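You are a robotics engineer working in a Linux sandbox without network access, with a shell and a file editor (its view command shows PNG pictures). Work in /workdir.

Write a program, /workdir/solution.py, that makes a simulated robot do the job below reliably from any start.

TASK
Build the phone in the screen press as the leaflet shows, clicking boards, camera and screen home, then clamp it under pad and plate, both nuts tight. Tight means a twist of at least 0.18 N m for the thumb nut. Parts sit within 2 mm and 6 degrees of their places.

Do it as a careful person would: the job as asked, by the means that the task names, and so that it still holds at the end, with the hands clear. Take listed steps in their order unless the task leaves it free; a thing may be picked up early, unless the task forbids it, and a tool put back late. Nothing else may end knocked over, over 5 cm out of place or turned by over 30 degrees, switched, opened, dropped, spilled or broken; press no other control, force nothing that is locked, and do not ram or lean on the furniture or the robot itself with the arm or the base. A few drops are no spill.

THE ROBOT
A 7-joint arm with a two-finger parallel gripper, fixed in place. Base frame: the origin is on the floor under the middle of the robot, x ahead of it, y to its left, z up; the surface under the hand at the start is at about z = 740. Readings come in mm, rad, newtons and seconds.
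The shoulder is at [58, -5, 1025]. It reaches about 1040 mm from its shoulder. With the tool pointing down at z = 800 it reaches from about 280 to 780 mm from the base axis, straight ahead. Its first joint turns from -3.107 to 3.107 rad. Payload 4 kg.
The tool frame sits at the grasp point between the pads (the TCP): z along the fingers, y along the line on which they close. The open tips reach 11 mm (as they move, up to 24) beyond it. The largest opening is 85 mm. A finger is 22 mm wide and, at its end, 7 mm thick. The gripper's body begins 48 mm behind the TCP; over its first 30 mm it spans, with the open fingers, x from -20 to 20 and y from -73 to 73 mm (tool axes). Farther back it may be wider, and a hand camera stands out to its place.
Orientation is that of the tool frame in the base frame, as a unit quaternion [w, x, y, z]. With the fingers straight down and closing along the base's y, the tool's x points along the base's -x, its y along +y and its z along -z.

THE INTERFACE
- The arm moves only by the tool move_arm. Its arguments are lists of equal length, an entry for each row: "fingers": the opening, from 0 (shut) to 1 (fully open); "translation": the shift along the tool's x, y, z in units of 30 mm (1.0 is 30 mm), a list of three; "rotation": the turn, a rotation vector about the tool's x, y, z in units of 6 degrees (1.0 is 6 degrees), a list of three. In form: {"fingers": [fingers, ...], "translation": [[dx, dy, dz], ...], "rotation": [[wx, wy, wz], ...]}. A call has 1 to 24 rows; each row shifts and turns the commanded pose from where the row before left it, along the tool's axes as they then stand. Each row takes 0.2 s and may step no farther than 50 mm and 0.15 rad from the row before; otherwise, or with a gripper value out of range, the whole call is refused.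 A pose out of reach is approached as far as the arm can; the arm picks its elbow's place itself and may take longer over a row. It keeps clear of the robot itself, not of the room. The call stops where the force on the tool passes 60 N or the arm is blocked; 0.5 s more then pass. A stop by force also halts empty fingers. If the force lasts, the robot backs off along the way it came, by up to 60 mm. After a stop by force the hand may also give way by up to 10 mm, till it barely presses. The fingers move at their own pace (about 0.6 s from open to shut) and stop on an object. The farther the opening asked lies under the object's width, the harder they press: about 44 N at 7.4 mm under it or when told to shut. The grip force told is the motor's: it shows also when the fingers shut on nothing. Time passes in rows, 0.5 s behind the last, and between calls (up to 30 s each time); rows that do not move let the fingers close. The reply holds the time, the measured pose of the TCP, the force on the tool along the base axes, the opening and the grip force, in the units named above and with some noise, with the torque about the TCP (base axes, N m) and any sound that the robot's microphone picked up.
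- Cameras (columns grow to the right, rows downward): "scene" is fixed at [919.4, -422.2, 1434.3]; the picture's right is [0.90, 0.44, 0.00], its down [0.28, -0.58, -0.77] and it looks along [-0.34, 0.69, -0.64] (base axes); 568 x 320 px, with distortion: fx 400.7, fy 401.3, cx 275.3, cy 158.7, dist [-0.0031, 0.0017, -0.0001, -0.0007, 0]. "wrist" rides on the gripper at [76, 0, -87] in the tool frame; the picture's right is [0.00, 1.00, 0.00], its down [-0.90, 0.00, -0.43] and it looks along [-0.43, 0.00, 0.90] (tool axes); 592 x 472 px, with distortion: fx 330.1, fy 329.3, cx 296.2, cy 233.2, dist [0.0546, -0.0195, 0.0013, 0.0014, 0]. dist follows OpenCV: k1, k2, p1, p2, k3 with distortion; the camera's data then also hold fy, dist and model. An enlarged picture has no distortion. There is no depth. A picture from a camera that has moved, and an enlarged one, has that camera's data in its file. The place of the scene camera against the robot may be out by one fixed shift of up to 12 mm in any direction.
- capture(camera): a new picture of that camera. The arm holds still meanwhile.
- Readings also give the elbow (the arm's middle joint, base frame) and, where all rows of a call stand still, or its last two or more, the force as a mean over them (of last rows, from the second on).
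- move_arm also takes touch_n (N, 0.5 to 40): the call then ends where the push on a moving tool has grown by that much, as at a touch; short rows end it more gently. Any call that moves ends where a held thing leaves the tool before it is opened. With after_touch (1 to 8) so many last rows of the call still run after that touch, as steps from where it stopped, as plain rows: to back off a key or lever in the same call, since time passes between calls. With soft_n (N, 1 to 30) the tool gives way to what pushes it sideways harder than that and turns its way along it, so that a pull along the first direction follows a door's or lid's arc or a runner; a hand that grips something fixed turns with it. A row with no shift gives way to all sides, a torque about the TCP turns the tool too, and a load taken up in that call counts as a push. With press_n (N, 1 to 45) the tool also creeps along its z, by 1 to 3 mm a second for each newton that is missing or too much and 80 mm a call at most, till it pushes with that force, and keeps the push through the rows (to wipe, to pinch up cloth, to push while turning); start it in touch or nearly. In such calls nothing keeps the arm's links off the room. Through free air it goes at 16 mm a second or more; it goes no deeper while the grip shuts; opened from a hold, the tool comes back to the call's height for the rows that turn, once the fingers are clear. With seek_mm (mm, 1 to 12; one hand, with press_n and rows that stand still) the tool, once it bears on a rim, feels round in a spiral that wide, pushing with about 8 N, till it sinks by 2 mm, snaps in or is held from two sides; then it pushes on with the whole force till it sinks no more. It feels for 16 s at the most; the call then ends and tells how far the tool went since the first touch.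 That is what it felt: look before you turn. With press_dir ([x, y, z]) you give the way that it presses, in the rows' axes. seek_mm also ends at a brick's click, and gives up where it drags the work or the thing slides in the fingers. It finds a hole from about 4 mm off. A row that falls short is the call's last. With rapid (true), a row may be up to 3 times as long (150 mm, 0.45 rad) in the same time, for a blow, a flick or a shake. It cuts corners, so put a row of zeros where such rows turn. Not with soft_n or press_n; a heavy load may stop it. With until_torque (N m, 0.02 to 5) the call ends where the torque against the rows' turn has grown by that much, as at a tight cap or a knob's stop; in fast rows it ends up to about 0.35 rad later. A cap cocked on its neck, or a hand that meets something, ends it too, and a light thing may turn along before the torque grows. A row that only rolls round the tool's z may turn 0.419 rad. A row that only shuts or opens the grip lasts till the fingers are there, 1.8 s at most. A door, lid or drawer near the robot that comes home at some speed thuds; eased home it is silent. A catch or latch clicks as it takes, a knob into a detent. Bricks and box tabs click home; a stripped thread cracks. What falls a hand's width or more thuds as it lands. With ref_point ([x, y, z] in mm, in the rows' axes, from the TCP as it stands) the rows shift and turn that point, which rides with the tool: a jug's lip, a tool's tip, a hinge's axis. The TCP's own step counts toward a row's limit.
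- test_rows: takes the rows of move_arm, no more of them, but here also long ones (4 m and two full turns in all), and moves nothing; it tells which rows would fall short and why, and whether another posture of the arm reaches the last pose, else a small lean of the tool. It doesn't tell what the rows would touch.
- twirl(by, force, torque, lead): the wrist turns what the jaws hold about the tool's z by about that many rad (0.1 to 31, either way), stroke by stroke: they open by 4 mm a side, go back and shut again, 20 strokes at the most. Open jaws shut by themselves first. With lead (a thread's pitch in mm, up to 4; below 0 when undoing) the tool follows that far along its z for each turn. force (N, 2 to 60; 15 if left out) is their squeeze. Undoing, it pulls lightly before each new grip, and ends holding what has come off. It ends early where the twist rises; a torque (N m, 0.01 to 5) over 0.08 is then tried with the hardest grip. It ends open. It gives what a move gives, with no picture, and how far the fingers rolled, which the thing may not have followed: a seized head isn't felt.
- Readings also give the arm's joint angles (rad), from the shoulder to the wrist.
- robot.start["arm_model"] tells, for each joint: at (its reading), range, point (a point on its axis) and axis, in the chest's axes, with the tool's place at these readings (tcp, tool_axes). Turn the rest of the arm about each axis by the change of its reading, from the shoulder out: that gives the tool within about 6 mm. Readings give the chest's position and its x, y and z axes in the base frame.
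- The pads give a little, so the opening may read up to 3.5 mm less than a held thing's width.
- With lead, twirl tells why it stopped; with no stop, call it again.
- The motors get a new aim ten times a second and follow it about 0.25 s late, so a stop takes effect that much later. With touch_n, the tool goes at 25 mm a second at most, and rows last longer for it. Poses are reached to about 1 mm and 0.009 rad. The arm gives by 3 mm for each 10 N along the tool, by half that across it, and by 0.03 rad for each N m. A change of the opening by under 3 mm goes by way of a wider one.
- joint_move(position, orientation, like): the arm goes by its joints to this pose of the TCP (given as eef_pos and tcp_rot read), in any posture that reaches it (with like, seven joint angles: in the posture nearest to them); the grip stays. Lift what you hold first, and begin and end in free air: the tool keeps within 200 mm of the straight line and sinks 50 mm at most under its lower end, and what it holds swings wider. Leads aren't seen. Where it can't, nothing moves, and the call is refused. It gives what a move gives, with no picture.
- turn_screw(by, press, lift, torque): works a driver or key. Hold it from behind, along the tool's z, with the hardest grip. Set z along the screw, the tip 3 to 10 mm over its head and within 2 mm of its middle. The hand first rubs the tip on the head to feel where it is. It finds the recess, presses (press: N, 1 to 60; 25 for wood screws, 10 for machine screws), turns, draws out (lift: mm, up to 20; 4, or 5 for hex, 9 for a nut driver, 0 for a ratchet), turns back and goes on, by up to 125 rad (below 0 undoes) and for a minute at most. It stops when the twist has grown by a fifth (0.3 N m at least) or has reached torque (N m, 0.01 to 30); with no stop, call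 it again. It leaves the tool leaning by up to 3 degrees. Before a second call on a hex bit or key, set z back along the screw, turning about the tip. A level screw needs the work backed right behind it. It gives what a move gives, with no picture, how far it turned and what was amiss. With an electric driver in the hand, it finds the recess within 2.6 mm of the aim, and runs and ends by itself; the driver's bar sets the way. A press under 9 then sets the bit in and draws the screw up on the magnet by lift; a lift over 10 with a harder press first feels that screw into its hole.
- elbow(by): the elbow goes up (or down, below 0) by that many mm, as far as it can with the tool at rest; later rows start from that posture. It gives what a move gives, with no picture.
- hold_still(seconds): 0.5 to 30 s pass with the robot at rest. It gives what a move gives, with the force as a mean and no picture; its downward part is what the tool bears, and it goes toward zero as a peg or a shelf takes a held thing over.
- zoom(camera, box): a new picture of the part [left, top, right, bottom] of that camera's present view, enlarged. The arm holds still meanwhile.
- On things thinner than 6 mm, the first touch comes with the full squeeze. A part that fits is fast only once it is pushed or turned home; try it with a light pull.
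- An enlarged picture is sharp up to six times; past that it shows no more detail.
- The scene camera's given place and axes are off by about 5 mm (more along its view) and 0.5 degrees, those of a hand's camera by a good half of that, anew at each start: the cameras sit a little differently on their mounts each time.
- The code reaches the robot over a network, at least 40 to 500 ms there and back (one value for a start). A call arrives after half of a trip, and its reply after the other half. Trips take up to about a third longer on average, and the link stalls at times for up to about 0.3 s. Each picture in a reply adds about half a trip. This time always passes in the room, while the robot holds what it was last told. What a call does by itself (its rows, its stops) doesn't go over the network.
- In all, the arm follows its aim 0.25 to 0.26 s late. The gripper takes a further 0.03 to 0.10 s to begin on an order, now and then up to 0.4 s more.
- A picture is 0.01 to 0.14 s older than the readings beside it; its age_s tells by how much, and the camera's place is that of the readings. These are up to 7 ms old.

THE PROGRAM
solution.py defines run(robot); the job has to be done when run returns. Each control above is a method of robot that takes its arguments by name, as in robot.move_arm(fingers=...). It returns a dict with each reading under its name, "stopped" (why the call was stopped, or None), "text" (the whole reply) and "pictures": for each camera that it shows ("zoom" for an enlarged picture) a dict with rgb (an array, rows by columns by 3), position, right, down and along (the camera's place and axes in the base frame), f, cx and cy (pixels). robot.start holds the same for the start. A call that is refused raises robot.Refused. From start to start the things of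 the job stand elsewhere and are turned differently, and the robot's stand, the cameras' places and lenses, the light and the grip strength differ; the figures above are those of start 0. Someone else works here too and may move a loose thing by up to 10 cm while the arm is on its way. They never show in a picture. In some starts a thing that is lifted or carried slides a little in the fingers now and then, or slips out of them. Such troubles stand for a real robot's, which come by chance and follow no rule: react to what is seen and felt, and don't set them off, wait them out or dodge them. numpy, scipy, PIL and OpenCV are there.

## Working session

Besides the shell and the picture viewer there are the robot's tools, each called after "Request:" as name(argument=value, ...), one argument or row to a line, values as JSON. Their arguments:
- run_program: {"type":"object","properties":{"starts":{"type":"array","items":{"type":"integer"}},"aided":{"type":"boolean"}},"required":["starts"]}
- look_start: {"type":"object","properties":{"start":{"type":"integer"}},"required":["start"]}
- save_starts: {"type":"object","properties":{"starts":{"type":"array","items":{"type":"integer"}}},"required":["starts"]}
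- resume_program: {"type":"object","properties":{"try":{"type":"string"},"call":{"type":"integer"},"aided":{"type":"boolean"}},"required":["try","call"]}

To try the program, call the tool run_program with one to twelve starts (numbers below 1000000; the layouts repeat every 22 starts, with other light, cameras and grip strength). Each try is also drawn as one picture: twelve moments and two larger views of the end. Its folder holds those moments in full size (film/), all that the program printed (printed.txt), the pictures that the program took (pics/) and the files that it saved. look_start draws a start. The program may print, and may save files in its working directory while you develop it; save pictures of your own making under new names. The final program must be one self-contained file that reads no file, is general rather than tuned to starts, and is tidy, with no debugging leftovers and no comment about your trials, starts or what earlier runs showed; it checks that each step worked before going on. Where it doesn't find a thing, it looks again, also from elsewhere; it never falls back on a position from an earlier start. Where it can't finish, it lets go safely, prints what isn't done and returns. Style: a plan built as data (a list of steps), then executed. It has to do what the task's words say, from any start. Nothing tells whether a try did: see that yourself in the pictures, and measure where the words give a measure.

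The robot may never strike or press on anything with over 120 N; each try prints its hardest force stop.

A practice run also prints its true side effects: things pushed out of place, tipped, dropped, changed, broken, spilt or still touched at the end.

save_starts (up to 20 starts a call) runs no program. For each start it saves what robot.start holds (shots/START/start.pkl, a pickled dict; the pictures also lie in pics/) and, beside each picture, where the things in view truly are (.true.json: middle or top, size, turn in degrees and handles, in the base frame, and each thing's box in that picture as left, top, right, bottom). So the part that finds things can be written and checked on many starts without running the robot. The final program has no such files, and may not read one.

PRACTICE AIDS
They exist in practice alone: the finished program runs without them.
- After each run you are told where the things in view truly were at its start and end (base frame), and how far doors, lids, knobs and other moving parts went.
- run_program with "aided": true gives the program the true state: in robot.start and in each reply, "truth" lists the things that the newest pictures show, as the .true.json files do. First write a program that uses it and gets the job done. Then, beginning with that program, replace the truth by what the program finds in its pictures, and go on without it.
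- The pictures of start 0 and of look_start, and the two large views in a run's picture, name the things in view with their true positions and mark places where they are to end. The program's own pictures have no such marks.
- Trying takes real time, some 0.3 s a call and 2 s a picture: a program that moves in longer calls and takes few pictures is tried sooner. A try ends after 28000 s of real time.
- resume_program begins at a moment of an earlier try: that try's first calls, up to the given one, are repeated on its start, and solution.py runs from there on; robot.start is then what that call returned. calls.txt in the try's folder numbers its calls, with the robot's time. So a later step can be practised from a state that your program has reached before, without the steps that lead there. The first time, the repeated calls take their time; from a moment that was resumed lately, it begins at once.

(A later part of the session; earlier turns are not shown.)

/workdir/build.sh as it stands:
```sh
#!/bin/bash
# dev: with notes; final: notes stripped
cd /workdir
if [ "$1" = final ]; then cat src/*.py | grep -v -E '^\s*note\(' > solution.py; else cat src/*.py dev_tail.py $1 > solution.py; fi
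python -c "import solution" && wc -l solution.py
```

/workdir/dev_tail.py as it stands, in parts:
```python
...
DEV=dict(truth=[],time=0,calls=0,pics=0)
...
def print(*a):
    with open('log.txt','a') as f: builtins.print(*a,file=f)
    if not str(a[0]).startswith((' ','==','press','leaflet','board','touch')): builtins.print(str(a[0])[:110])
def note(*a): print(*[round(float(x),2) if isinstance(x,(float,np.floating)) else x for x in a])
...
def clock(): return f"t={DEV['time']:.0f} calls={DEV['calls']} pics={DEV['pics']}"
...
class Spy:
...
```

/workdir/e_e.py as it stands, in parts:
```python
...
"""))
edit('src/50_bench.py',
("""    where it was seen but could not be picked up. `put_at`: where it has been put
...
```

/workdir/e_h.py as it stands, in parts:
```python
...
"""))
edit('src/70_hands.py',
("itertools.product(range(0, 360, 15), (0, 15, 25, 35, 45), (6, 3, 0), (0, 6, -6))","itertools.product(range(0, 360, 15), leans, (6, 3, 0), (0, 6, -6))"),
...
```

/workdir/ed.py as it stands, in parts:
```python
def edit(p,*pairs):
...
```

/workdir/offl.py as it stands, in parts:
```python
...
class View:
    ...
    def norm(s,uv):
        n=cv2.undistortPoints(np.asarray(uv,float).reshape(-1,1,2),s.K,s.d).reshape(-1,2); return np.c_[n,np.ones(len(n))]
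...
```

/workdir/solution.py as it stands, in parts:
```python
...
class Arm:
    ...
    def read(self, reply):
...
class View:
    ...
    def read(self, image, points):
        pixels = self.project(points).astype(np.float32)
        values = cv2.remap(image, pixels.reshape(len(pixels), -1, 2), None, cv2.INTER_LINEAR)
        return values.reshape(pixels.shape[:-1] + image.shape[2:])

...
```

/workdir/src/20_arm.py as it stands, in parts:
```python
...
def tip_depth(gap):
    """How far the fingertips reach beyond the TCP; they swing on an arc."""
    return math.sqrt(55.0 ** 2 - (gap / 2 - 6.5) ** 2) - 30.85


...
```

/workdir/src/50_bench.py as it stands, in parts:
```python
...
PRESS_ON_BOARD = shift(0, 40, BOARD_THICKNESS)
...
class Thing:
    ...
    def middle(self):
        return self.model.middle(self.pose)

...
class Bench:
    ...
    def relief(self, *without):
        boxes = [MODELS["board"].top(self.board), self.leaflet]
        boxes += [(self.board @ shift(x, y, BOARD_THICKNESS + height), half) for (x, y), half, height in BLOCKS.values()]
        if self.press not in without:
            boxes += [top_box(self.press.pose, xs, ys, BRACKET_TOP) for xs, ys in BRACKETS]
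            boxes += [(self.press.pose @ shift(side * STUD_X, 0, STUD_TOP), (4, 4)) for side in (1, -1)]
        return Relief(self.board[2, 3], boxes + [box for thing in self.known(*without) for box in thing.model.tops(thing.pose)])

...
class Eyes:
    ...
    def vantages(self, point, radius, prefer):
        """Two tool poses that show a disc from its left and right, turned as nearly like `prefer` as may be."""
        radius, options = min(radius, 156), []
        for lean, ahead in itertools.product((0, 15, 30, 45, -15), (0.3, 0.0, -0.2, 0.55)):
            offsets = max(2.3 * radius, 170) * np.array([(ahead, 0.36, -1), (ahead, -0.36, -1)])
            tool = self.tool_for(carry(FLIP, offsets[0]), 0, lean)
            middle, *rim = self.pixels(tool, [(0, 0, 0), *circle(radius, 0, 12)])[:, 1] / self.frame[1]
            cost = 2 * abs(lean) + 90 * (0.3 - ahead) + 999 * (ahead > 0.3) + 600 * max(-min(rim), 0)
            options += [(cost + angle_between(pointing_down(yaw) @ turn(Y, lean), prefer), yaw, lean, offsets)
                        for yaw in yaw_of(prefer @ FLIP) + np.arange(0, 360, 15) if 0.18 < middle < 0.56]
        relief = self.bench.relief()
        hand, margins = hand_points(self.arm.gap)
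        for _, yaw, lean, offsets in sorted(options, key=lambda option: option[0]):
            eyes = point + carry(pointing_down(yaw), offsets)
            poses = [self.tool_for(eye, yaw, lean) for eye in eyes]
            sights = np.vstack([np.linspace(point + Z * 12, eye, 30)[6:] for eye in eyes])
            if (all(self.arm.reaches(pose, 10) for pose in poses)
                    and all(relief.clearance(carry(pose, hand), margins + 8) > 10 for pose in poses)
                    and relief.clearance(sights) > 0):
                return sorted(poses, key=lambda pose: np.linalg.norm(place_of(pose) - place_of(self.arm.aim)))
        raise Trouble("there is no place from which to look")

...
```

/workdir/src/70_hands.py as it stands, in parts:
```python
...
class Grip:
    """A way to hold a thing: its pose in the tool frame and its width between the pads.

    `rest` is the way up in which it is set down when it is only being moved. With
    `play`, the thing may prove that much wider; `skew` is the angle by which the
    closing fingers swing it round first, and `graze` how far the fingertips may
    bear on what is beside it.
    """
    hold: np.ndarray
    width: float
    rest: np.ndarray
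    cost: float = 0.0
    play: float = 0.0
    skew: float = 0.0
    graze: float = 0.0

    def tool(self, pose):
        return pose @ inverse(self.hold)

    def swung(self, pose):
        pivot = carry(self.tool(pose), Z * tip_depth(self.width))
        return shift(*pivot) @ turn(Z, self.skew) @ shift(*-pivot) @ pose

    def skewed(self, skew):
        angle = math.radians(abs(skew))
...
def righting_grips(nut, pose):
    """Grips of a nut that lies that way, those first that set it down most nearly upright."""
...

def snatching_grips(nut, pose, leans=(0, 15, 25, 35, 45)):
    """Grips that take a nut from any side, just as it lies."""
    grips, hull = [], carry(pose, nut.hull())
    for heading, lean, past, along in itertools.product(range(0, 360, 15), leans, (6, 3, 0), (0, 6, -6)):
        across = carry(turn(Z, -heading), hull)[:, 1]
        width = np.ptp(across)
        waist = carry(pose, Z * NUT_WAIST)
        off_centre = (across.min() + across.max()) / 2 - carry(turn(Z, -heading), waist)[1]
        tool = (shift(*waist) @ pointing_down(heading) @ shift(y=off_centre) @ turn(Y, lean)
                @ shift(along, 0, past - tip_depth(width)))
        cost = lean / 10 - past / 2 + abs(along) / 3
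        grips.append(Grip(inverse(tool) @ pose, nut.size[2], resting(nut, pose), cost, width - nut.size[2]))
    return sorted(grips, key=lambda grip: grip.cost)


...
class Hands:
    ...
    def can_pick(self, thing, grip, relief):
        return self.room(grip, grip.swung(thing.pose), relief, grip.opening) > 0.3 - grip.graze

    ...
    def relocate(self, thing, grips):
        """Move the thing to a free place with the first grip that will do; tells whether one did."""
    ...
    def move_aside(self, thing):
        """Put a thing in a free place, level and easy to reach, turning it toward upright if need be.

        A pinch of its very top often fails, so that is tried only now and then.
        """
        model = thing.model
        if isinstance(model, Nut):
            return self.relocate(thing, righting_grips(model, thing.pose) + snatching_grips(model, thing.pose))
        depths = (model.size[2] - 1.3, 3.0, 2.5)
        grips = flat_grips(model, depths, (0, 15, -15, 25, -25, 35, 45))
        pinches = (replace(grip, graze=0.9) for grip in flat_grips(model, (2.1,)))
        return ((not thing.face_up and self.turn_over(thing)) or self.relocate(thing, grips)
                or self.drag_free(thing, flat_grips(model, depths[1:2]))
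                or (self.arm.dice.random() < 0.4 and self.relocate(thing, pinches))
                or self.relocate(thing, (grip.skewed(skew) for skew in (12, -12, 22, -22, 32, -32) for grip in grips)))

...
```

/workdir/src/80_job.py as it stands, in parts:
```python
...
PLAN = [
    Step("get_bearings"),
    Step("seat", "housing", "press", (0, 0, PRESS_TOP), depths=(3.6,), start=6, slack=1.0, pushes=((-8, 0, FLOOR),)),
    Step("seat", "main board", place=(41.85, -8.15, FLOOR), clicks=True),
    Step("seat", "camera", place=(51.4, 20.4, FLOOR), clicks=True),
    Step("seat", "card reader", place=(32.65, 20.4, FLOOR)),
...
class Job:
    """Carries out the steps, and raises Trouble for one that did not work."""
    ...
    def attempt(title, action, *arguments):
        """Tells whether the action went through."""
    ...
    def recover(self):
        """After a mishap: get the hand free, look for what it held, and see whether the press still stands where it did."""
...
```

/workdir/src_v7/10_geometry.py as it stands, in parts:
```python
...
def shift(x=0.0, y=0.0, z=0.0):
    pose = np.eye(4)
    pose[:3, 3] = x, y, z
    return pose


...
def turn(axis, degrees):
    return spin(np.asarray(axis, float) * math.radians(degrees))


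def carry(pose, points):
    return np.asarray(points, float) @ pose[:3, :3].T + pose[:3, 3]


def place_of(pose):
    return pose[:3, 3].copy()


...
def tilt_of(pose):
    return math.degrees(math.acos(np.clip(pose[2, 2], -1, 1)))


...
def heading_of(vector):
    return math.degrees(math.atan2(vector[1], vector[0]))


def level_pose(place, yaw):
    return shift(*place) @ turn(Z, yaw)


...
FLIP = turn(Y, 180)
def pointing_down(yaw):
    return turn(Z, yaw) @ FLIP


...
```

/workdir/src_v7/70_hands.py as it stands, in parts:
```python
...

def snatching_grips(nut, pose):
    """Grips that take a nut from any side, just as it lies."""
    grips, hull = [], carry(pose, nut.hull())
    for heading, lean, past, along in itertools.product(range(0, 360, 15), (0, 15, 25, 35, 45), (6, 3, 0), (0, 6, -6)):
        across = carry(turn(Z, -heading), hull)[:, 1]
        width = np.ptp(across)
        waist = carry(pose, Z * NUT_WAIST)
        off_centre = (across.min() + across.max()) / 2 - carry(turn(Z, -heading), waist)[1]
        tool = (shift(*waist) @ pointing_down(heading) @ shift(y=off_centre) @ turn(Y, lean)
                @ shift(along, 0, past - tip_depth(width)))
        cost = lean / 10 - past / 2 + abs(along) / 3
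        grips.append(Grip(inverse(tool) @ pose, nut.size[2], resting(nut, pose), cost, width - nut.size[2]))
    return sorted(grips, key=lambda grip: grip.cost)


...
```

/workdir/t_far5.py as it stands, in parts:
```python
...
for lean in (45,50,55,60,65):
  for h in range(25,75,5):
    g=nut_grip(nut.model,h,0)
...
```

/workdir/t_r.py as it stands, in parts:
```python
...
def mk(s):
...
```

```bash
cd /workdir && sed -i 's/for h in range(25,75,5)/for h in range(205,255,5)/; /^hand,margins/,$d' t_far5.py && ./py t_far5.py
```

```text
45 205 25 reach True bend [np.float64(0.3), np.float64(0.36)] [ 0.75 -0.26  0.31  0.33] room -138.7
45 210 30 reach True bend [np.float64(0.32), np.float64(0.38)] [ 0.72 -0.47  0.36  0.6 ] room -127.3
45 215 35 reach True bend [np.float64(0.36), np.float64(0.42)] [ 0.68 -0.6   0.44  0.8 ] room -116.5
45 220 40 reach True bend [np.float64(0.42), np.float64(0.47)] [ 0.61 -0.66  0.53  0.93] room -104.9
45 225 45 reach True bend [np.float64(0.5), np.float64(0.55)] [ 0.51 -0.69  0.64  1.01] room -94.1
45 230 50 reach True bend [np.float64(0.6), np.float64(0.65)] [ 0.35 -0.68  0.78  1.04] room -49.7
50 205 25 reach False bend [np.float64(0.1), np.float64(0.16)] [ 0.87 -0.69  0.14  0.76] room -135.3
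50 210 30 reach False bend [np.float64(0.13), np.float64(0.19)] [ 0.85 -0.94  0.22  1.08] room -123.8
50 215 35 reach False bend [np.float64(0.17), np.float64(0.23)] [ 0.8  -1.    0.32  1.21] room -112.9
50 220 40 reach True bend [np.float64(0.23), np.float64(0.28)] [ 0.74 -1.    0.42  1.27] room -101.3
50 225 45 reach True bend [np.float64(0.31), np.float64(0.35)] [ 0.65 -0.97  0.54  1.3 ] room -90.4
50 230 50 reach True bend [np.float64(0.4), np.float64(0.45)] [ 0.52 -0.92  0.67  1.3 ] room -43.8
50 235 55 reach True bend [np.float64(0.54), np.float64(0.57)] [ 0.32 -0.86  0.82  1.26] room 0.6
55 205 25 reach False bend [np.float64(-0.07), np.float64(-0.02)] [ 0.97  0.91 -0.12 -0.84] room -132.4
55 210 30 reach False bend [np.float64(-0.05), np.float64(0.0)] [ 0.94  1.33 -0.2  -1.19] room -120.8
55 215 35 reach False bend [np.float64(-0.0), np.float64(0.05)] [ 0.9   1.56 -0.29 -1.35] room -109.9
55 220 40 reach False bend [np.float64(0.06), np.float64(0.11)] [ 0.83 -1.42  0.39  1.7 ] room -98.2
55 225 45 reach False bend [np.float64(0.14), np.float64(0.18)] [ 0.75 -1.29  0.5   1.63] room -87.4
55 230 50 reach True bend [np.float64(0.23), np.float64(0.27)] [ 0.63 -1.18  0.62  1.56] room -38.9
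55 235 55 reach True bend [np.float64(0.36), np.float64(0.39)] [ 0.46 -1.08  0.75  1.49] room 0.3
60 205 25 reach False bend [np.float64(-0.24), np.float64(-0.19)] [ 1.03  0.41 -0.26 -0.34] room -131.1
60 210 30 reach False bend [np.float64(-0.21), np.float64(-0.16)] [ 1.01  0.79 -0.3  -0.64] room -119.0
60 215 35 reach False bend [np.float64(-0.16), np.float64(-0.12)] [ 0.96  1.1  -0.36 -0.88] room -107.7
60 220 40 reach False bend [np.float64(-0.1), np.float64(-0.06)] [ 0.9   1.34 -0.43 -1.06] room -96.9
60 225 45 reach False bend [np.float64(-0.02), np.float64(0.02)] [ 0.81  1.54 -0.52 -1.2 ] room -85.1
60 230 50 reach False bend [np.float64(0.09), np.float64(0.12)] [ 0.7  -1.43  0.62  1.82] room -35.2
60 235 55 reach True bend [np.float64(0.21), np.float64(0.23)] [ 0.54 -1.29  0.74  1.7 ] room -3.1
60 240 60 reach True bend [np.float64(0.37), np.float64(0.38)] [ 0.28 -1.14  0.89  1.55] room -3.1
65 205 25 reach False bend [np.float64(-0.4), np.float64(-0.35)] [ 1.08  0.28 -0.41 -0.2 ] room -133.6
65 210 30 reach False bend [np.float64(-0.37), np.float64(-0.32)] [ 1.05  0.56 -0.43 -0.41] room -121.4
65 215 35 reach False bend [np.float64(-0.31), np.float64(-0.27)] [ 1.01  0.83 -0.47 -0.61] room -110.1
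65 220 40 reach False bend [np.float64(-0.24), np.float64(-0.21)] [ 0.94  1.08 -0.52 -0.79] room -99.4
65 225 45 reach False bend [np.float64(-0.16), np.float64(-0.12)] [ 0.86  1.3  -0.58 -0.95] room -87.5
65 230 50 reach False bend [np.float64(-0.05), np.float64(-0.02)] [ 0.74  1.49 -0.66 -1.1 ] room -35.8
65 235 55 reach False bend [np.float64(0.07), np.float64(0.09)] [ 0.58 -1.47  0.76  1.89] room -11.4
65 240 60 reach True bend [np.float64(0.23), np.float64(0.23)] [ 0.34 -1.31  0.88  1.72] room -11.4
```

```bash
cd /workdir && cat > e_i.py <<'E'
from ed import edit
edit('src/70_hands.py',
("itertools.product(range(0, 360, 15), leans, (6, 3, 0), (0, 6, -6))","itertools.product(range(0, 360, 15), (0, 15, 25, 35, 45), (6, 3, 0), (0, 6, -6))"),
("def snatching_grips(nut, pose, leans=(0, 15, 25, 35, 45)):","def snatching_grips(nut, pose):"),
("""    closing fingers swing it round first, and `graze` how far the fingertips may
    bear on what is beside it.
""","""    closing fingers swing it round first, `sweep` how far one of them pushes it
    along, and `graze` how far the fingertips may bear on what is beside it.
"""),
("""    graze: float = 0.0

""","""    sweep: float = 0.0
    graze: float = 0.0

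"""),
("""        pivot = carry(self.tool(pose), Z * tip_depth(self.width))
        return shift(*pivot) @ turn(Z, self.skew) @ shift(*-pivot) @ pose
""","""        pivot, swept = carry(self.tool(pose), [(0, y, tip_depth(self.width)) for y in (0, self.sweep)])
        return shift(*swept) @ turn(Z, self.skew) @ shift(*-pivot) @ pose

    def sweeping(self, sweep):
        return replace(self, sweep=sweep, play=self.play + 2 * abs(sweep))
"""),
("""            return self.relocate(thing, righting_grips(model, thing.pose) + snatching_grips(model, thing.pose))
""","""            snatches = snatching_grips(model, thing.pose)
            return (self.relocate(thing, righting_grips(model, thing.pose) + snatches)
                    or self.relocate(thing, (grip.sweeping(sweep) for sweep in (12, -12, 20, -20) for grip in snatches)))
"""))
edit('src/50_bench.py',
("""        for lean, ahead in itertools.product((0, 15, 30, 45, -15), (0.3, 0.0, -0.2, 0.55)):
            offsets = max(2.3 * radius, 170) * np.array([(ahead, 0.36, -1), (ahead, -0.36, -1)])
""","""        for lean, ahead, beside in itertools.product((0, 15, 30, 45, -15), (0.3, 0.0, -0.2, 0.55, -0.5), (0, 0.4, -0.4)):
            offsets = max(2.3 * radius, 170) * np.array([(ahead, beside + 0.36, -1), (ahead, beside - 0.36, -1)])
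"""),
("""            cost = 2 * abs(lean) + 90 * (0.3 - ahead) + 999 * (ahead > 0.3) + 600 * max(-min(rim), 0)
""","""            cost = (2 * abs(lean) + 90 * (0.3 - ahead) + 600 * max(-min(rim), 0)
                    + 999 * (ahead > 0.3) + 1500 * (ahead < -0.2) + 3000 * (beside != 0))
"""))
E
python e_i.py; cat > t_far6.py <<'E'
from t_r import *
import time
st,job=mk(10); B=job.bench; B.board=level_pose((548,315,740),-45); B.press.pose=B.board@PRESS_ON_BOARD
lf=pickle.load(open('lf10.pkl','rb'))
for hw in (215,219,226,235):
    B.leaflet=(lf[0],(hw,161))
    nut=B.things['nut 2']; nut.pose=level_pose((920,318,740),0); nut.grounded=True; rel=B.relief(nut)
    for r,aside in ((38,0),(45,70)):
        t=time.time()
        try: V=job.eyes.vantages(nut.middle,r,pointing_down(-135+aside)); print('vantage',[(place_of(p).round(),round(tilt_of(p@FLIP))) for p in V],round(time.time()-t,1))
        except Trouble as e: print(e)
    S=snatching_grips(nut.model,nut.pose); t=time.time()
    print(hw,[(sw,round(heading_of(g.tool(nut.pose)[:3,2])),round(g.cost,1)) for sw in (0,12,-12,20,-20) for g in S if job.hands.can_pick(nut,g.sweeping(sw),rel)][:12],round(time.time()-t))
E
./py t_far6.py
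cat > x_far.py <<'E'

_Job=Job
def _far(robot):
    job=Job(robot)
    if not job.attempt('bearings',job.get_bearings,PLAN[0]): return
    note('==','found',clock(),[(t.name,None if t.pose is None else t.middle.round()) for t in job.things.values() if t.name[:3] in('nut','pad')])
    step=max([s for s in PLAN if s.action=='run_down'],key=lambda s:9999 if job.things[s.thing].pose is None else np.linalg.norm(job.things[s.thing].middle[:2]))
    if job.things[step.thing].pose is None: print('nut not found'); return
    for _ in range(2):
        if job.attempt('find',job.finder.find,job.things[step.thing]) and job.attempt('way',job.choose_way,step):
            print('way found',job.things[step.thing].middle.round(),clock()); return
        job.recover()
def run(robot):
    try: _far(Spy(robot))
    finally:
        try: DEV_LOG.flush()
        except Exception: pass
    raise SystemError('end of experiment')
E
sed -n 1,45p dev_tail.py | cut -c1-170; ./build.sh x_far.py; python t_fake.py | tail -3
```

```text
vantage [(array([801., 285., 805.]), 30), (array([887., 198., 805.]), 30)] 0.1
vantage [(array([798., 295., 805.]), 30), (array([877., 202., 805.]), 30)] 0.1
215 [(12, 45, 3.0), (12, 45, 3.5), (12, 45, 4.5), (12, 45, 5.0), (12, 45, 6.5), (20, 45, 3.0), (20, 45, 3.5), (20, 45, 4.5), (20, 45, 5.0), (20, 45, 6.5)] 2
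vantage [(array([801., 285., 805.]), 30), (array([887., 198., 805.]), 30)] 0.1
vantage [(array([798., 295., 805.]), 30), (array([877., 202., 805.]), 30)] 0.1
219 [(12, 45, 3.0), (12, 45, 3.5), (12, 45, 4.5), (12, 45, 5.0), (12, 45, 6.5), (20, 45, 3.0), (20, 45, 3.5), (20, 45, 4.5), (20, 45, 5.0), (20, 45, 6.5)] 2
vantage [(array([801., 285., 805.]), 30), (array([887., 198., 805.]), 30)] 0.1
vantage [(array([798., 295., 805.]), 30), (array([877., 202., 805.]), 30)] 0.1
226 [(20, 45, 3.0), (20, 45, 3.5), (20, 45, 4.5), (20, 45, 5.0), (20, 45, 6.5)] 2
vantage [(array([801., 285., 805.]), 30), (array([887., 198., 805.]), 30)] 0.1
vantage [(array([798., 295., 805.]), 30), (array([877., 202., 805.]), 30)] 0.1
235 [] 2


# ---- dev
import traceback
NAMES={'phone housing':'housing','card reader':'card reader','loudspeaker':'speaker','vibration motor':'motor','phone battery':'battery','foam pad':'pad','pressure plate'
np.set_printoptions(precision=2,suppress=True,linewidth=170)
DEV=dict(truth=[],time=0,calls=0,pics=0)
import builtins
def print(*a):
    with open('log.txt','a') as f: builtins.print(*a,file=f)
    if not str(a[0]).startswith((' ','==','press','leaflet','board','touch')): builtins.print(str(a[0])[:110])
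def note(*a): print(*[round(float(x),2) if isinstance(x,(float,np.floating)) else x for x in a])
def desc(pose): return f"{place_of(pose)} yaw {yaw_of(pose):.1f} tilt {tilt_of(pose):.1f}"
def brief(r):
    keys=('time','eef_pos','tcp_rot','contact_force','wrist_torque','finger_gap','finger_force','joint angles','elbow','chest','mean force','truth','joints allow')
    return ' | '.join(l for l in r['text'].split('\n') if l and not l.startswith(keys))[:300]
def clock(): return f"t={DEV['time']:.0f} calls={DEV['calls']} pics={DEV['pics']}"
def against_truth(thing,pose):
    T=[t for t in DEV['truth'] if NAMES.get(t['name'])==thing.name.rstrip(' 12')]
    if not T: return f'at {thing.model.middle(pose).round(1)} tilt {tilt_of(pose):.0f}'
    m=thing.model.middle(pose); t=min(T,key=lambda t:np.linalg.norm(m-t['centre']))
    return f"err {(m-t['centre']).round(1)} yaw {0 if 'nut' in thing.name else wrap(yaw_of(pose)-t['yaw'],180 if thing.model.symmetric else 360):.0f} tilt {tilt_of(pose):
class Spy:
    def __init__(s,r): s.r=r; s.start=r.start; s.Refused=r.Refused
    def __getattr__(s,n):
        def call(**k):
            o=getattr(s.r,n)(**k); DEV['calls']+=1; DEV['time']=o.get('time',DEV['time'])
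            DEV['now']=o.get('truth',[])
            if n in('zoom','capture'): DEV['truth']=o.get('truth',[]); DEV['pics']+=1
            b=brief(o)
            if n=='move_arm' and ('heard' in b or o['stopped'] and 'touch_n' not in k or 'left' in b or 'reach' in b): print('    !',DEV['calls'],b)
            return o
        return call
_run=run
def run(robot):
    _run(Spy(robot)); print(clock())
2538 solution.py
undefined {'DEV_LOG'}
unused {'run_down', '__str__', 'check_clips', 'seat', '_', '__getattr__', '_Job', 'tighten'}
unknown attrs {'RIMS', 'DRUMS'}
```

Request:
run_program(
  starts=[32,33,40],
  aided=true,
)

```text
start 32: the program crashed; ended at 179 s after 132 calls; force stops 0; side effects: none; picture: runs/037_start32/film.png
truly, at the start (base frame, mm): phone housing middle [476.0, 500.0, 749.0], turned 135.0 degrees; card reader middle [651.0, 78.0, 756.0], turned -45.0 degrees; loudspeaker middle [636.0, 170.0, 756.0], turned -45.0 degrees; vibration motor middle [672.0, 134.0, 756.0], turned -45.0 degrees; phone battery middle [331.0, 342.0, 750.0], turned -114.0 degrees; foam pad middle [790.0, 98.0, 748.0], turned 47.0 degrees; pressure plate middle [484.0, 251.0, 757.0], turned -45.0 degrees; main board middle [359.0, 242.0, 743.0], turned -113.0 degrees; charging board middle [580.0, 148.0, 756.0], turned -45.0 degrees; selfie camera middle [615.0, 113.0, 756.0], turned -45.0 degrees; new screen middle [404.0, 461.0, 753.0], turned -45.0 degrees; thumb nut middle [920.0, 318.0, 748.0], turned -25.0 degrees; thumb nut middle [711.0, 285.0, 754.0], turned -11.0 degrees
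truly, at the end (base frame, mm): phone housing middle [476.0, 500.0, 749.0], turned 135.0 degrees; card reader middle [651.0, 78.0, 756.0], turned -45.0 degrees; loudspeaker middle [636.0, 170.0, 756.0], turned -45.0 degrees; vibration motor middle [672.0, 134.0, 756.0], turned -45.0 degrees; phone battery middle [331.0, 342.0, 750.0], turned -114.0 degrees; foam pad middle [790.0, 98.0, 748.0], turned 47.0 degrees; pressure plate middle [484.0, 251.0, 757.0], turned -45.0 degrees; main board middle [359.0, 242.0, 743.0], turned -113.0 degrees; charging board middle [580.0, 149.0, 756.0], turned -45.0 degrees; selfie camera middle [615.0, 113.0, 756.0], turned -45.0 degrees; new screen middle [404.0, 461.0, 753.0], turned -45.0 degrees; thumb nut middle [705.0, 194.0, 754.0], turned 24.0 degrees; thumb nut middle [711.0, 285.0, 754.0], turned -10.0 degrees; screen press middle [576.0, 343.0, 773.0], turned -45.0 degrees; blue job board middle [548.0, 315.0, 746.0], turned -45.0 degrees; screen leaflet middle [720.0, 538.0, 873.0], turned -48.0 degrees
way found
Traceback (most recent call last):
  File "solution.py", line 2538, in run
    raise SystemError('end of experiment')
SystemError: end of experiment

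start 33: the program crashed; ended at 200 s after 131 calls; force stops 0; side effects: none; picture: runs/037_start33/film.png
truly, at the start (base frame, mm): phone housing middle [431.0, 629.0, 749.0], turned -45.0 degrees; card reader middle [615.0, 184.0, 756.0], turned -45.0 degrees; loudspeaker middle [601.0, 276.0, 756.0], turned -45.0 degrees; vibration motor middle [636.0, 240.0, 756.0], turned -45.0 degrees; phone battery middle [320.0, 630.0, 755.0], turned 62.0 degrees; foam pad middle [671.0, 131.0, 749.0], turned -171.0 degrees; pressure plate middle [449.0, 357.0, 757.0], turned -45.0 degrees; main board middle [358.0, 336.0, 743.0], turned 141.0 degrees; charging board middle [544.0, 255.0, 756.0], turned -45.0 degrees; selfie camera middle [580.0, 219.0, 756.0], turned -45.0 degrees; new screen middle [369.0, 567.0, 753.0], turned -45.0 degrees; thumb nut middle [549.0, 166.0, 748.0], turned 9.0 degrees; thumb nut middle [802.0, 417.0, 748.0], turned 41.0 degrees; blue job board middle [513.0, 421.0, 746.0], turned -45.0 degrees; screen press middle [541.0, 449.0, 773.0], turned -45.0 degrees
truly, at the end (base frame, mm): phone housing middle [431.0, 629.0, 749.0], turned -45.0 degrees; card reader middle [615.0, 184.0, 756.0], turned -45.0 degrees; loudspeaker middle [601.0, 276.0, 756.0], turned -45.0 degrees; vibration motor middle [636.0, 240.0, 756.0], turned -45.0 degrees; phone battery middle [320.0, 630.0, 755.0], turned 62.0 degrees; foam pad middle [671.0, 131.0, 749.0], turned -171.0 degrees; pressure plate middle [449.0, 357.0, 757.0], turned -45.0 degrees; main board middle [358.0, 336.0, 743.0], turned 141.0 degrees; charging board middle [544.0, 255.0, 756.0], turned -45.0 degrees; selfie camera middle [580.0, 219.0, 756.0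], turned -45.0 degrees; new screen middle [369.0, 567.0, 753.0], turned -45.0 degrees; thumb nut middle [549.0, 166.0, 748.0], turned 9.0 degrees; thumb nut middle [640.0, 328.0, 754.0], turned 52.0 degrees; screen press middle [541.0, 449.0, 773.0], turned -45.0 degrees; blue job board middle [513.0, 421.0, 746.0], turned -45.0 degrees; screen leaflet middle [692.0, 665.0, 873.0], turned -37.0 degrees
way found
Traceback (most recent call last):
  File "solution.py", line 2538, in run
    raise SystemError('end of experiment')
SystemError: end of experiment

start 40: the program crashed; ended at 328 s after 176 calls; force stops 0; side effects: none; picture: runs/037_start40/film.png
truly, at the start (base frame, mm): phone housing middle [261.0, 300.0, 746.0], turned 129.0 degrees; card reader middle [686.0, -28.0, 756.0], turned -45.0 degrees; loudspeaker middle [672.0, 64.0, 756.0], turned -45.0 degrees; vibration motor middle [707.0, 28.0, 756.0], turned -45.0 degrees; phone battery middle [301.0, 321.0, 755.0], turned 56.0 degrees; foam pad middle [632.0, -72.0, 748.0], turned -32.0 degrees; pressure plate middle [520.0, 145.0, 757.0], turned -45.0 degrees; main board middle [552.0, -6.0, 743.0], turned 131.0 degrees; charging board middle [615.0, 42.0, 756.0], turned -45.0 degrees; selfie camera middle [651.0, 7.0, 756.0], turned -45.0 degrees; new screen middle [440.0, 355.0, 753.0], turned -45.0 degrees; thumb nut middle [887.0, 169.0, 748.0], turned 169.0 degrees; thumb nut middle [742.0, -35.0, 754.0], turned -156.0 degrees; blue job board middle [583.0, 209.0, 746.0], turned -45.0 degrees
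truly, at the end (base frame, mm): phone housing middle [261.0, 300.0, 746.0], turned 129.0 degrees; card reader middle [686.0, -28.0, 756.0], turned -45.0 degrees; loudspeaker middle [672.0, 64.0, 756.0], turned -45.0 degrees; vibration motor middle [707.0, 28.0, 756.0], turned -45.0 degrees; phone battery middle [301.0, 321.0, 755.0], turned 56.0 degrees; foam pad middle [632.0, -72.0, 748.0], turned -32.0 degrees; pressure plate middle [520.0, 145.0, 757.0], turned -45.0 degrees; main board middle [552.0, -6.0, 743.0], turned 131.0 degrees; charging board middle [615.0, 42.0, 756.0], turned -45.0 degrees; selfie camera middle [651.0, 7.0, 756.0], turned -45.0 degrees; new screen middle [440.0, 355.0, 753.0], turned -45.0 degrees; thumb nut middle [711.0, 119.0, 754.0], turned -157.0 degrees; thumb nut middle [742.0, -35.0, 754.0], turned -156.0 degrees; screen press middle [612.0, 237.0, 773.0], turned -45.0 degrees; blue job board middle [583.0, 209.0, 746.0], turned -45.0 degrees; screen leaflet middle [742.0, 483.0, 873.0], turned -44.0 degrees
way: the arm was stopped on its way: stopped in row 8: the held thing left the tool; the commanded pose is now
way found
Traceback (most recent call last):
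  File "solution.py", line 2538, in run
    raise SystemError('end of experiment')
SystemError: end of experiment
```

```bash
cd /workdir; for d in $(ls -d runs/*_start32 runs/*_start33 runs/*_start40 | sort | tail -3); do echo "#### $d"; grep -n "^press\|^leaflet\|^bearings" $d/log.txt | cut -c1-150; sed -n '/== found/,$p' $d/log.txt | cut -c1-170 | head -40; done
```

```text
#### runs/037_start32
1:press [575.88 341.19 746.91] yaw -45.0 tilt 0.9 q 0.74 gains [0.97 1.   1.03]
2:leaflet [-43.12 255.93 134.53] yaw -3.4 tilt 60.0 (np.float64(222.9108551241631), 161.0)
4:press [575.41 342.47 746.03] yaw -44.9 tilt 0.0 q 0.73 mount [-1.77 -2.65  3.53] [-0.18  0.34  0.09]
== found t=137 calls=99 pics=40 [('pad', array([789.,  98., 747.])), ('nut 1', array([710., 285., 754.])), ('nut 2', array([920., 317., 748.]))]
     collar 0.01 0.6 0.34
  look nut 2 q 0.58 err [-0.5 -0.5 -0.2] yaw 0 tilt 3/0 
       level q 0.58 dz 0.24 tilt 2.61 err [-0.7 -0.9  0. ] yaw 0 tilt 0/0
     collar 0.01 0.58 0.36
  look nut 2 q 0.56 err [-0.4 -1.1  0.4] yaw 0 tilt 2/0 
       level q 0.56 dz -0.36 tilt 2.07 err [-0.6 -1.1  0. ] yaw 0 tilt 0/0
  aside nut 2 to [198.  24.   6.] yaw -59.3 tilt 0.0
  pick nut 2 q 0.77 moved [0.41 0.14 0.  ] skew 0.0 slant 45.0 cost 3.0
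   closed 25.0 40.5 [-0.8  -0.    0.12] [0.26 0.18 1.05]
     collar 0.01 0.67 0.34
  look nut 2 q 0.65 err [-1.3 -0.4  0. ] yaw 0 tilt 3/0 
       level q 0.62 dz -0.01 tilt 2.97 err [-0.9 -0.2  0. ] yaw 0 tilt 0/0
     collar 0.01 0.68 0.37
  look nut 2 q 0.66 err [-1.2 -0.6 -0. ] yaw 0 tilt 2/0 
       level q 0.67 dz 0.05 tilt 1.66 err [-1.  -0.4  0. ] yaw 0 tilt 0/0
way found [704. 194. 754.] t=179 calls=132 pics=49
#### runs/037_start33
1:press [540.98 445.32 744.71] yaw -45.3 tilt 1.8 q 0.57 gains [0.98 0.99 1.03]
2:leaflet [-44.28 279.33 134.69] yaw 7.5 tilt 60.1 (np.float64(225.58333115087743), 161.0)
4:press [541.75 448.64 746.09] yaw -45.0 tilt 0.0 q 0.76 mount [ 2.58 -1.27 -3.24] [-0.14  0.11 -0.25]
== found t=149 calls=98 pics=40 [('pad', array([671., 131., 749.])), ('nut 1', array([803., 416., 748.])), ('nut 2', array([550., 166., 748.]))]
     collar 0.01 0.35 0.3
     collar 0.01 0.67 0.37
  look nut 1 q 0.56 err [ 0.9 -0.7  0.4] yaw 0 tilt 1/0 
       level q 0.63 dz -0.29 tilt 1.41 err [ 0.7 -0.7  0.1] yaw 0 tilt 0/0
     collar 0.05 0.55 0.36
  look nut 1 q 0.45 err [0.4 1.1 2.2] yaw 0 tilt 17/0 
  aside nut 1 to [151.73  24.75   8.39] yaw -18.3 tilt 17.4
  pick nut 1 q 0.61 moved [-0.19  0.51  0.  ] skew 0.0 slant 25.0 cost -0.5
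   closed 24.8 23.7 [ 0.14 -0.   -0.19] [ 0.03  0.01 -0.01]
     collar 0.01 0.66 0.36
  look nut 1 q 0.63 err [ 0.4 -0.8  0.2] yaw 0 tilt 3/0 
       level q 0.62 dz -0.16 tilt 2.77 err [ 0.7 -0.6  0.1] yaw 0 tilt 0/0
     collar 0.01 0.67 0.38
  look nut 1 q 0.61 err [ 0.3 -0.8  0.2] yaw 0 tilt 3/0 
       level q 0.6 dz -0.12 tilt 2.74 err [ 0.6 -0.7  0.1] yaw 0 tilt 0/0
way found [641. 327. 754.] t=200 calls=131 pics=49
#### runs/037_start40
1:press [612.48 235.31 748.13] yaw -44.7 tilt 1.1 q 0.7 gains [1.04 1.01 0.95]
2:leaflet [-72.83 275.12 135.38] yaw 2.0 tilt 60.7 (np.float64(244.32261950047723), 161.0)
4:press [611.59 237.04 746.09] yaw -45.0 tilt 0.0 q 0.75 mount [ 2.4  -1.73 -5.55] [ 0.12 -0.23  0.27]
== found t=200 calls=100 pics=40 [('pad', array([632., -72., 747.])), ('nut 1', array([741., -35., 754.])), ('nut 2', array([887., 169., 748.]))]
     collar 0.0 0.63 0.36
  look nut 2 q 0.61 err [ 0.3 -0.1 -0.3] yaw 0 tilt 3/0 
       level q 0.6 dz 0.42 tilt 2.81 err [-0.1  0.   0.1] yaw 0 tilt 0/0
     collar 0.0 0.65 0.38
  look nut 2 q 0.62 err [ 0.2 -0.1  0.2] yaw 0 tilt 2/0 
       level q 0.65 dz -0.07 tilt 2.39 err [-0.1 -0.   0.1] yaw 0 tilt 0/0
  aside nut 2 to [154.  24.   6.] yaw -162.0 tilt 0.0
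  pick nut 2 q 0.83 moved [-0.3  -0.13  0.  ] skew 0.0 slant 28.0 cost 1.87
   closed 25.4 20.3 [-0.29 -0.   -0.25] [ 0.02  0.25 -0.24]
    ! 118 stopped in row 8: the held thing left the tool; the commanded pose is now the measured one
way: the arm was stopped on its way: stopped in row 8: the held thing left the tool; the commanded pose is now the measured one
  look nut 2 q 0.0 err [-95.4 -28.3   6.1] yaw 0 tilt 0/0 
  look nut 2 q 0.0 err [-95.4 -28.3   6.1] yaw 0 tilt 0/0 
  comb nut 2 [(0.97, array([882., 167., 748.])), (0.76, array([872., 179., 748.])), (0.75, array([892., 178., 748.])), (0.74, array([892., 157., 748.]))]
     collar 0.0 0.66 0.35
  look nut 2 q 0.64 err [0.3 0.3 0.3] yaw 0 tilt 2/0 
       level q 0.63 dz -0.2 tilt 2.33 err [ 0.2 -0.   0.1] yaw 0 tilt 0/0
     collar 0.0 0.67 0.35
  look nut 2 q 0.64 err [-0.3  0.   0.3] yaw 0 tilt 2/0 
       level q 0.66 dz -0.23 tilt 1.92 err [-0.   0.   0.1] yaw 0 tilt 0/0
     collar 0.0 0.65 0.4
  look nut 2 q 0.62 err [ 0.4 -0.   0.1] yaw 0 tilt 2/0 
       level q 0.62 dz -0.06 tilt 1.71 err [0.1 0.  0.1] yaw 0 tilt 0/0
  aside nut 2 to [154.  24.   6.] yaw -162.0 tilt 0.0
  pick nut 2 q 0.84 moved [-0.31 -0.01  0.  ] skew 0.0 slant 28.0 cost 1.87
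   closed 27.0 33.7 [ 0.19 -0.    0.57] [-0.15 -0.09 -0.13]
     collar 0.0 0.69 0.37
  look nut 2 q 0.66 err [-0.5 -0.3 -0. ] yaw 0 tilt 3/0 
       level q 0.64 dz 0.13 tilt 2.76 err [-0.2 -0.   0.1] yaw 0 tilt 0/0
     collar 0.0 0.65 0.4
  look nut 2 q 0.62 err [-0.1 -0.1  0. ] yaw 0 tilt 2/0 
       level q 0.64 dz 0.08 tilt 1.56 err [0.1 0.  0.1] yaw 0 tilt 0/0
way found [711. 119. 754.] t=327 calls=176 pics=62
```

```bash
cd /workdir && ./build.sh final && python t_fake.py | tail -3 && python -m py_compile solution.py && grep -c "note(\|DEV\|truth\|SystemError" solution.py; cp solution.py final_v2.py; diff final_v1.py final_v2.py | grep -c '^[<>]'
```

```text
2455 solution.py
undefined set()
unused {'check_clips', '__str__', 'seat', 'run_down', 'run', '_', 'tighten'}
unknown attrs {'RIMS', 'DRUMS'}
0
57
```

```bash
cd /workdir; cmp solution.py final_v2.py && echo same; wc -l solution.py; python -c "import ast;ast.parse(open('solution.py').read());print('ok')"
```

```text
same
2455 solution.py
ok
```

Request:
run_program(
  starts=[54,55],
  aided=false,
)

```text
start 54: the program ran to its end; ended at 2123 s after 1331 calls; force stops 0; side effects: none; picture: runs/038_start54/film.png
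truly, at the start (base frame, mm): phone housing middle [476.0, 500.0, 749.0], turned 135.0 degrees; card reader middle [651.0, 78.0, 756.0], turned -45.0 degrees; loudspeaker middle [636.0, 170.0, 756.0], turned -45.0 degrees; vibration motor middle [672.0, 134.0, 756.0], turned -45.0 degrees; phone battery middle [331.0, 342.0, 750.0], turned -114.0 degrees; foam pad middle [790.0, 98.0, 748.0], turned 47.0 degrees; pressure plate middle [484.0, 251.0, 757.0], turned -45.0 degrees; main board middle [359.0, 242.0, 743.0], turned -113.0 degrees; charging board middle [580.0, 148.0, 756.0], turned -45.0 degrees; selfie camera middle [615.0, 113.0, 756.0], turned -45.0 degrees; new screen middle [404.0, 461.0, 753.0], turned -45.0 degrees; thumb nut middle [920.0, 318.0, 748.0], turned -25.0 degrees; thumb nut middle [711.0, 285.0, 754.0], turned -11.0 degrees; blue job board middle [548.0, 315.0, 746.0], turned -45.0 degrees; screen press middle [576.0, 343.0, 773.0], turned -45.0 degrees
truly, at the end (base frame, mm): phone housing middle [575.0, 342.0, 769.0], turned -46.0 degrees; foam pad middle [575.0, 343.0, 780.0], turned 135.0 degrees; pressure plate middle [574.0, 342.0, 788.0], turned -45.0 degrees; new screen middle [575.0, 342.0, 773.0], turned -46.0 degrees; thumb nut middle [632.0, 284.0, 800.0], turned -146.0 degrees; thumb nut middle [517.0, 401.0, 800.0], turned -178.0 degrees; blue job board middle [548.0, 315.0, 746.0], turned -45.0 degrees; screen press middle [575.0, 343.0, 773.0], turned -45.0 degrees; screen leaflet middle [720.0, 538.0, 873.0], turned -48.0 degrees
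seat (battery): the battery is not in the fingers
Tight: nut 1 at 0.29 N m, nut 2 at 0.39 N m
Clicked home: main board, screen, charging board, camera
The phone is built and clamped.

start 55: the program ran to its end; ended at 1921 s after 1214 calls; force stops 0; side effects: none; picture: runs/038_start55/film.png
truly, at the start (base frame, mm): phone housing middle [431.0, 629.0, 749.0], turned -45.0 degrees; card reader middle [615.0, 184.0, 756.0], turned -45.0 degrees; loudspeaker middle [601.0, 276.0, 756.0], turned -45.0 degrees; vibration motor middle [636.0, 240.0, 756.0], turned -45.0 degrees; phone battery middle [320.0, 630.0, 755.0], turned 62.0 degrees; foam pad middle [671.0, 131.0, 749.0], turned -171.0 degrees; pressure plate middle [449.0, 357.0, 757.0], turned -45.0 degrees; main board middle [358.0, 336.0, 743.0], turned 141.0 degrees; charging board middle [544.0, 255.0, 756.0], turned -45.0 degrees; selfie camera middle [580.0, 219.0, 756.0], turned -45.0 degrees; new screen middle [369.0, 567.0, 753.0], turned -45.0 degrees; thumb nut middle [549.0, 166.0, 748.0], turned 9.0 degrees; thumb nut middle [802.0, 417.0, 748.0], turned 41.0 degrees; blue job board middle [513.0, 421.0, 746.0], turned -45.0 degrees; screen press middle [541.0, 449.0, 773.0], turned -45.0 degrees
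truly, at the end (base frame, mm): phone housing middle [541.0, 449.0, 769.0], turned -46.0 degrees; foam pad middle [541.0, 449.0, 780.0], turned 135.0 degrees; pressure plate middle [541.0, 449.0, 788.0], turned -45.0 degrees; new screen middle [541.0, 449.0, 773.0], turned -46.0 degrees; thumb nut middle [483.0, 508.0, 800.0], turned -131.0 degrees; thumb nut middle [599.0, 391.0, 800.0], turned -79.0 degrees; blue job board middle [512.0, 421.0, 746.0], turned -45.0 degrees; screen press middle [541.0, 449.0, 773.0], turned -45.0 degrees; screen leaflet middle [692.0, 665.0, 873.0], turned -37.0 degrees
seat (battery): the battery is not in the fingers
Tight: nut 1 at 0.55 N m, nut 2 at 0.51 N m
Clicked home: main board, screen, charging board, camera
The phone is built and clamped.
```

```bash
cd /workdir; cmp solution.py final_v2.py && echo same; cat runs/038_start54/printed.txt | tail -20; echo ----; cat runs/038_start55/printed.txt | tail -20
```

```text
same
seat (battery): the battery is not in the fingers
Tight: nut 1 at 0.29 N m, nut 2 at 0.39 N m
Clicked home: main board, screen, charging board, camera
The phone is built and clamped.
----
seat (battery): the battery is not in the fingers
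Tight: nut 1 at 0.55 N m, nut 2 at 0.51 N m
Clicked home: main board, screen, charging board, camera
The phone is built and clamped.
```

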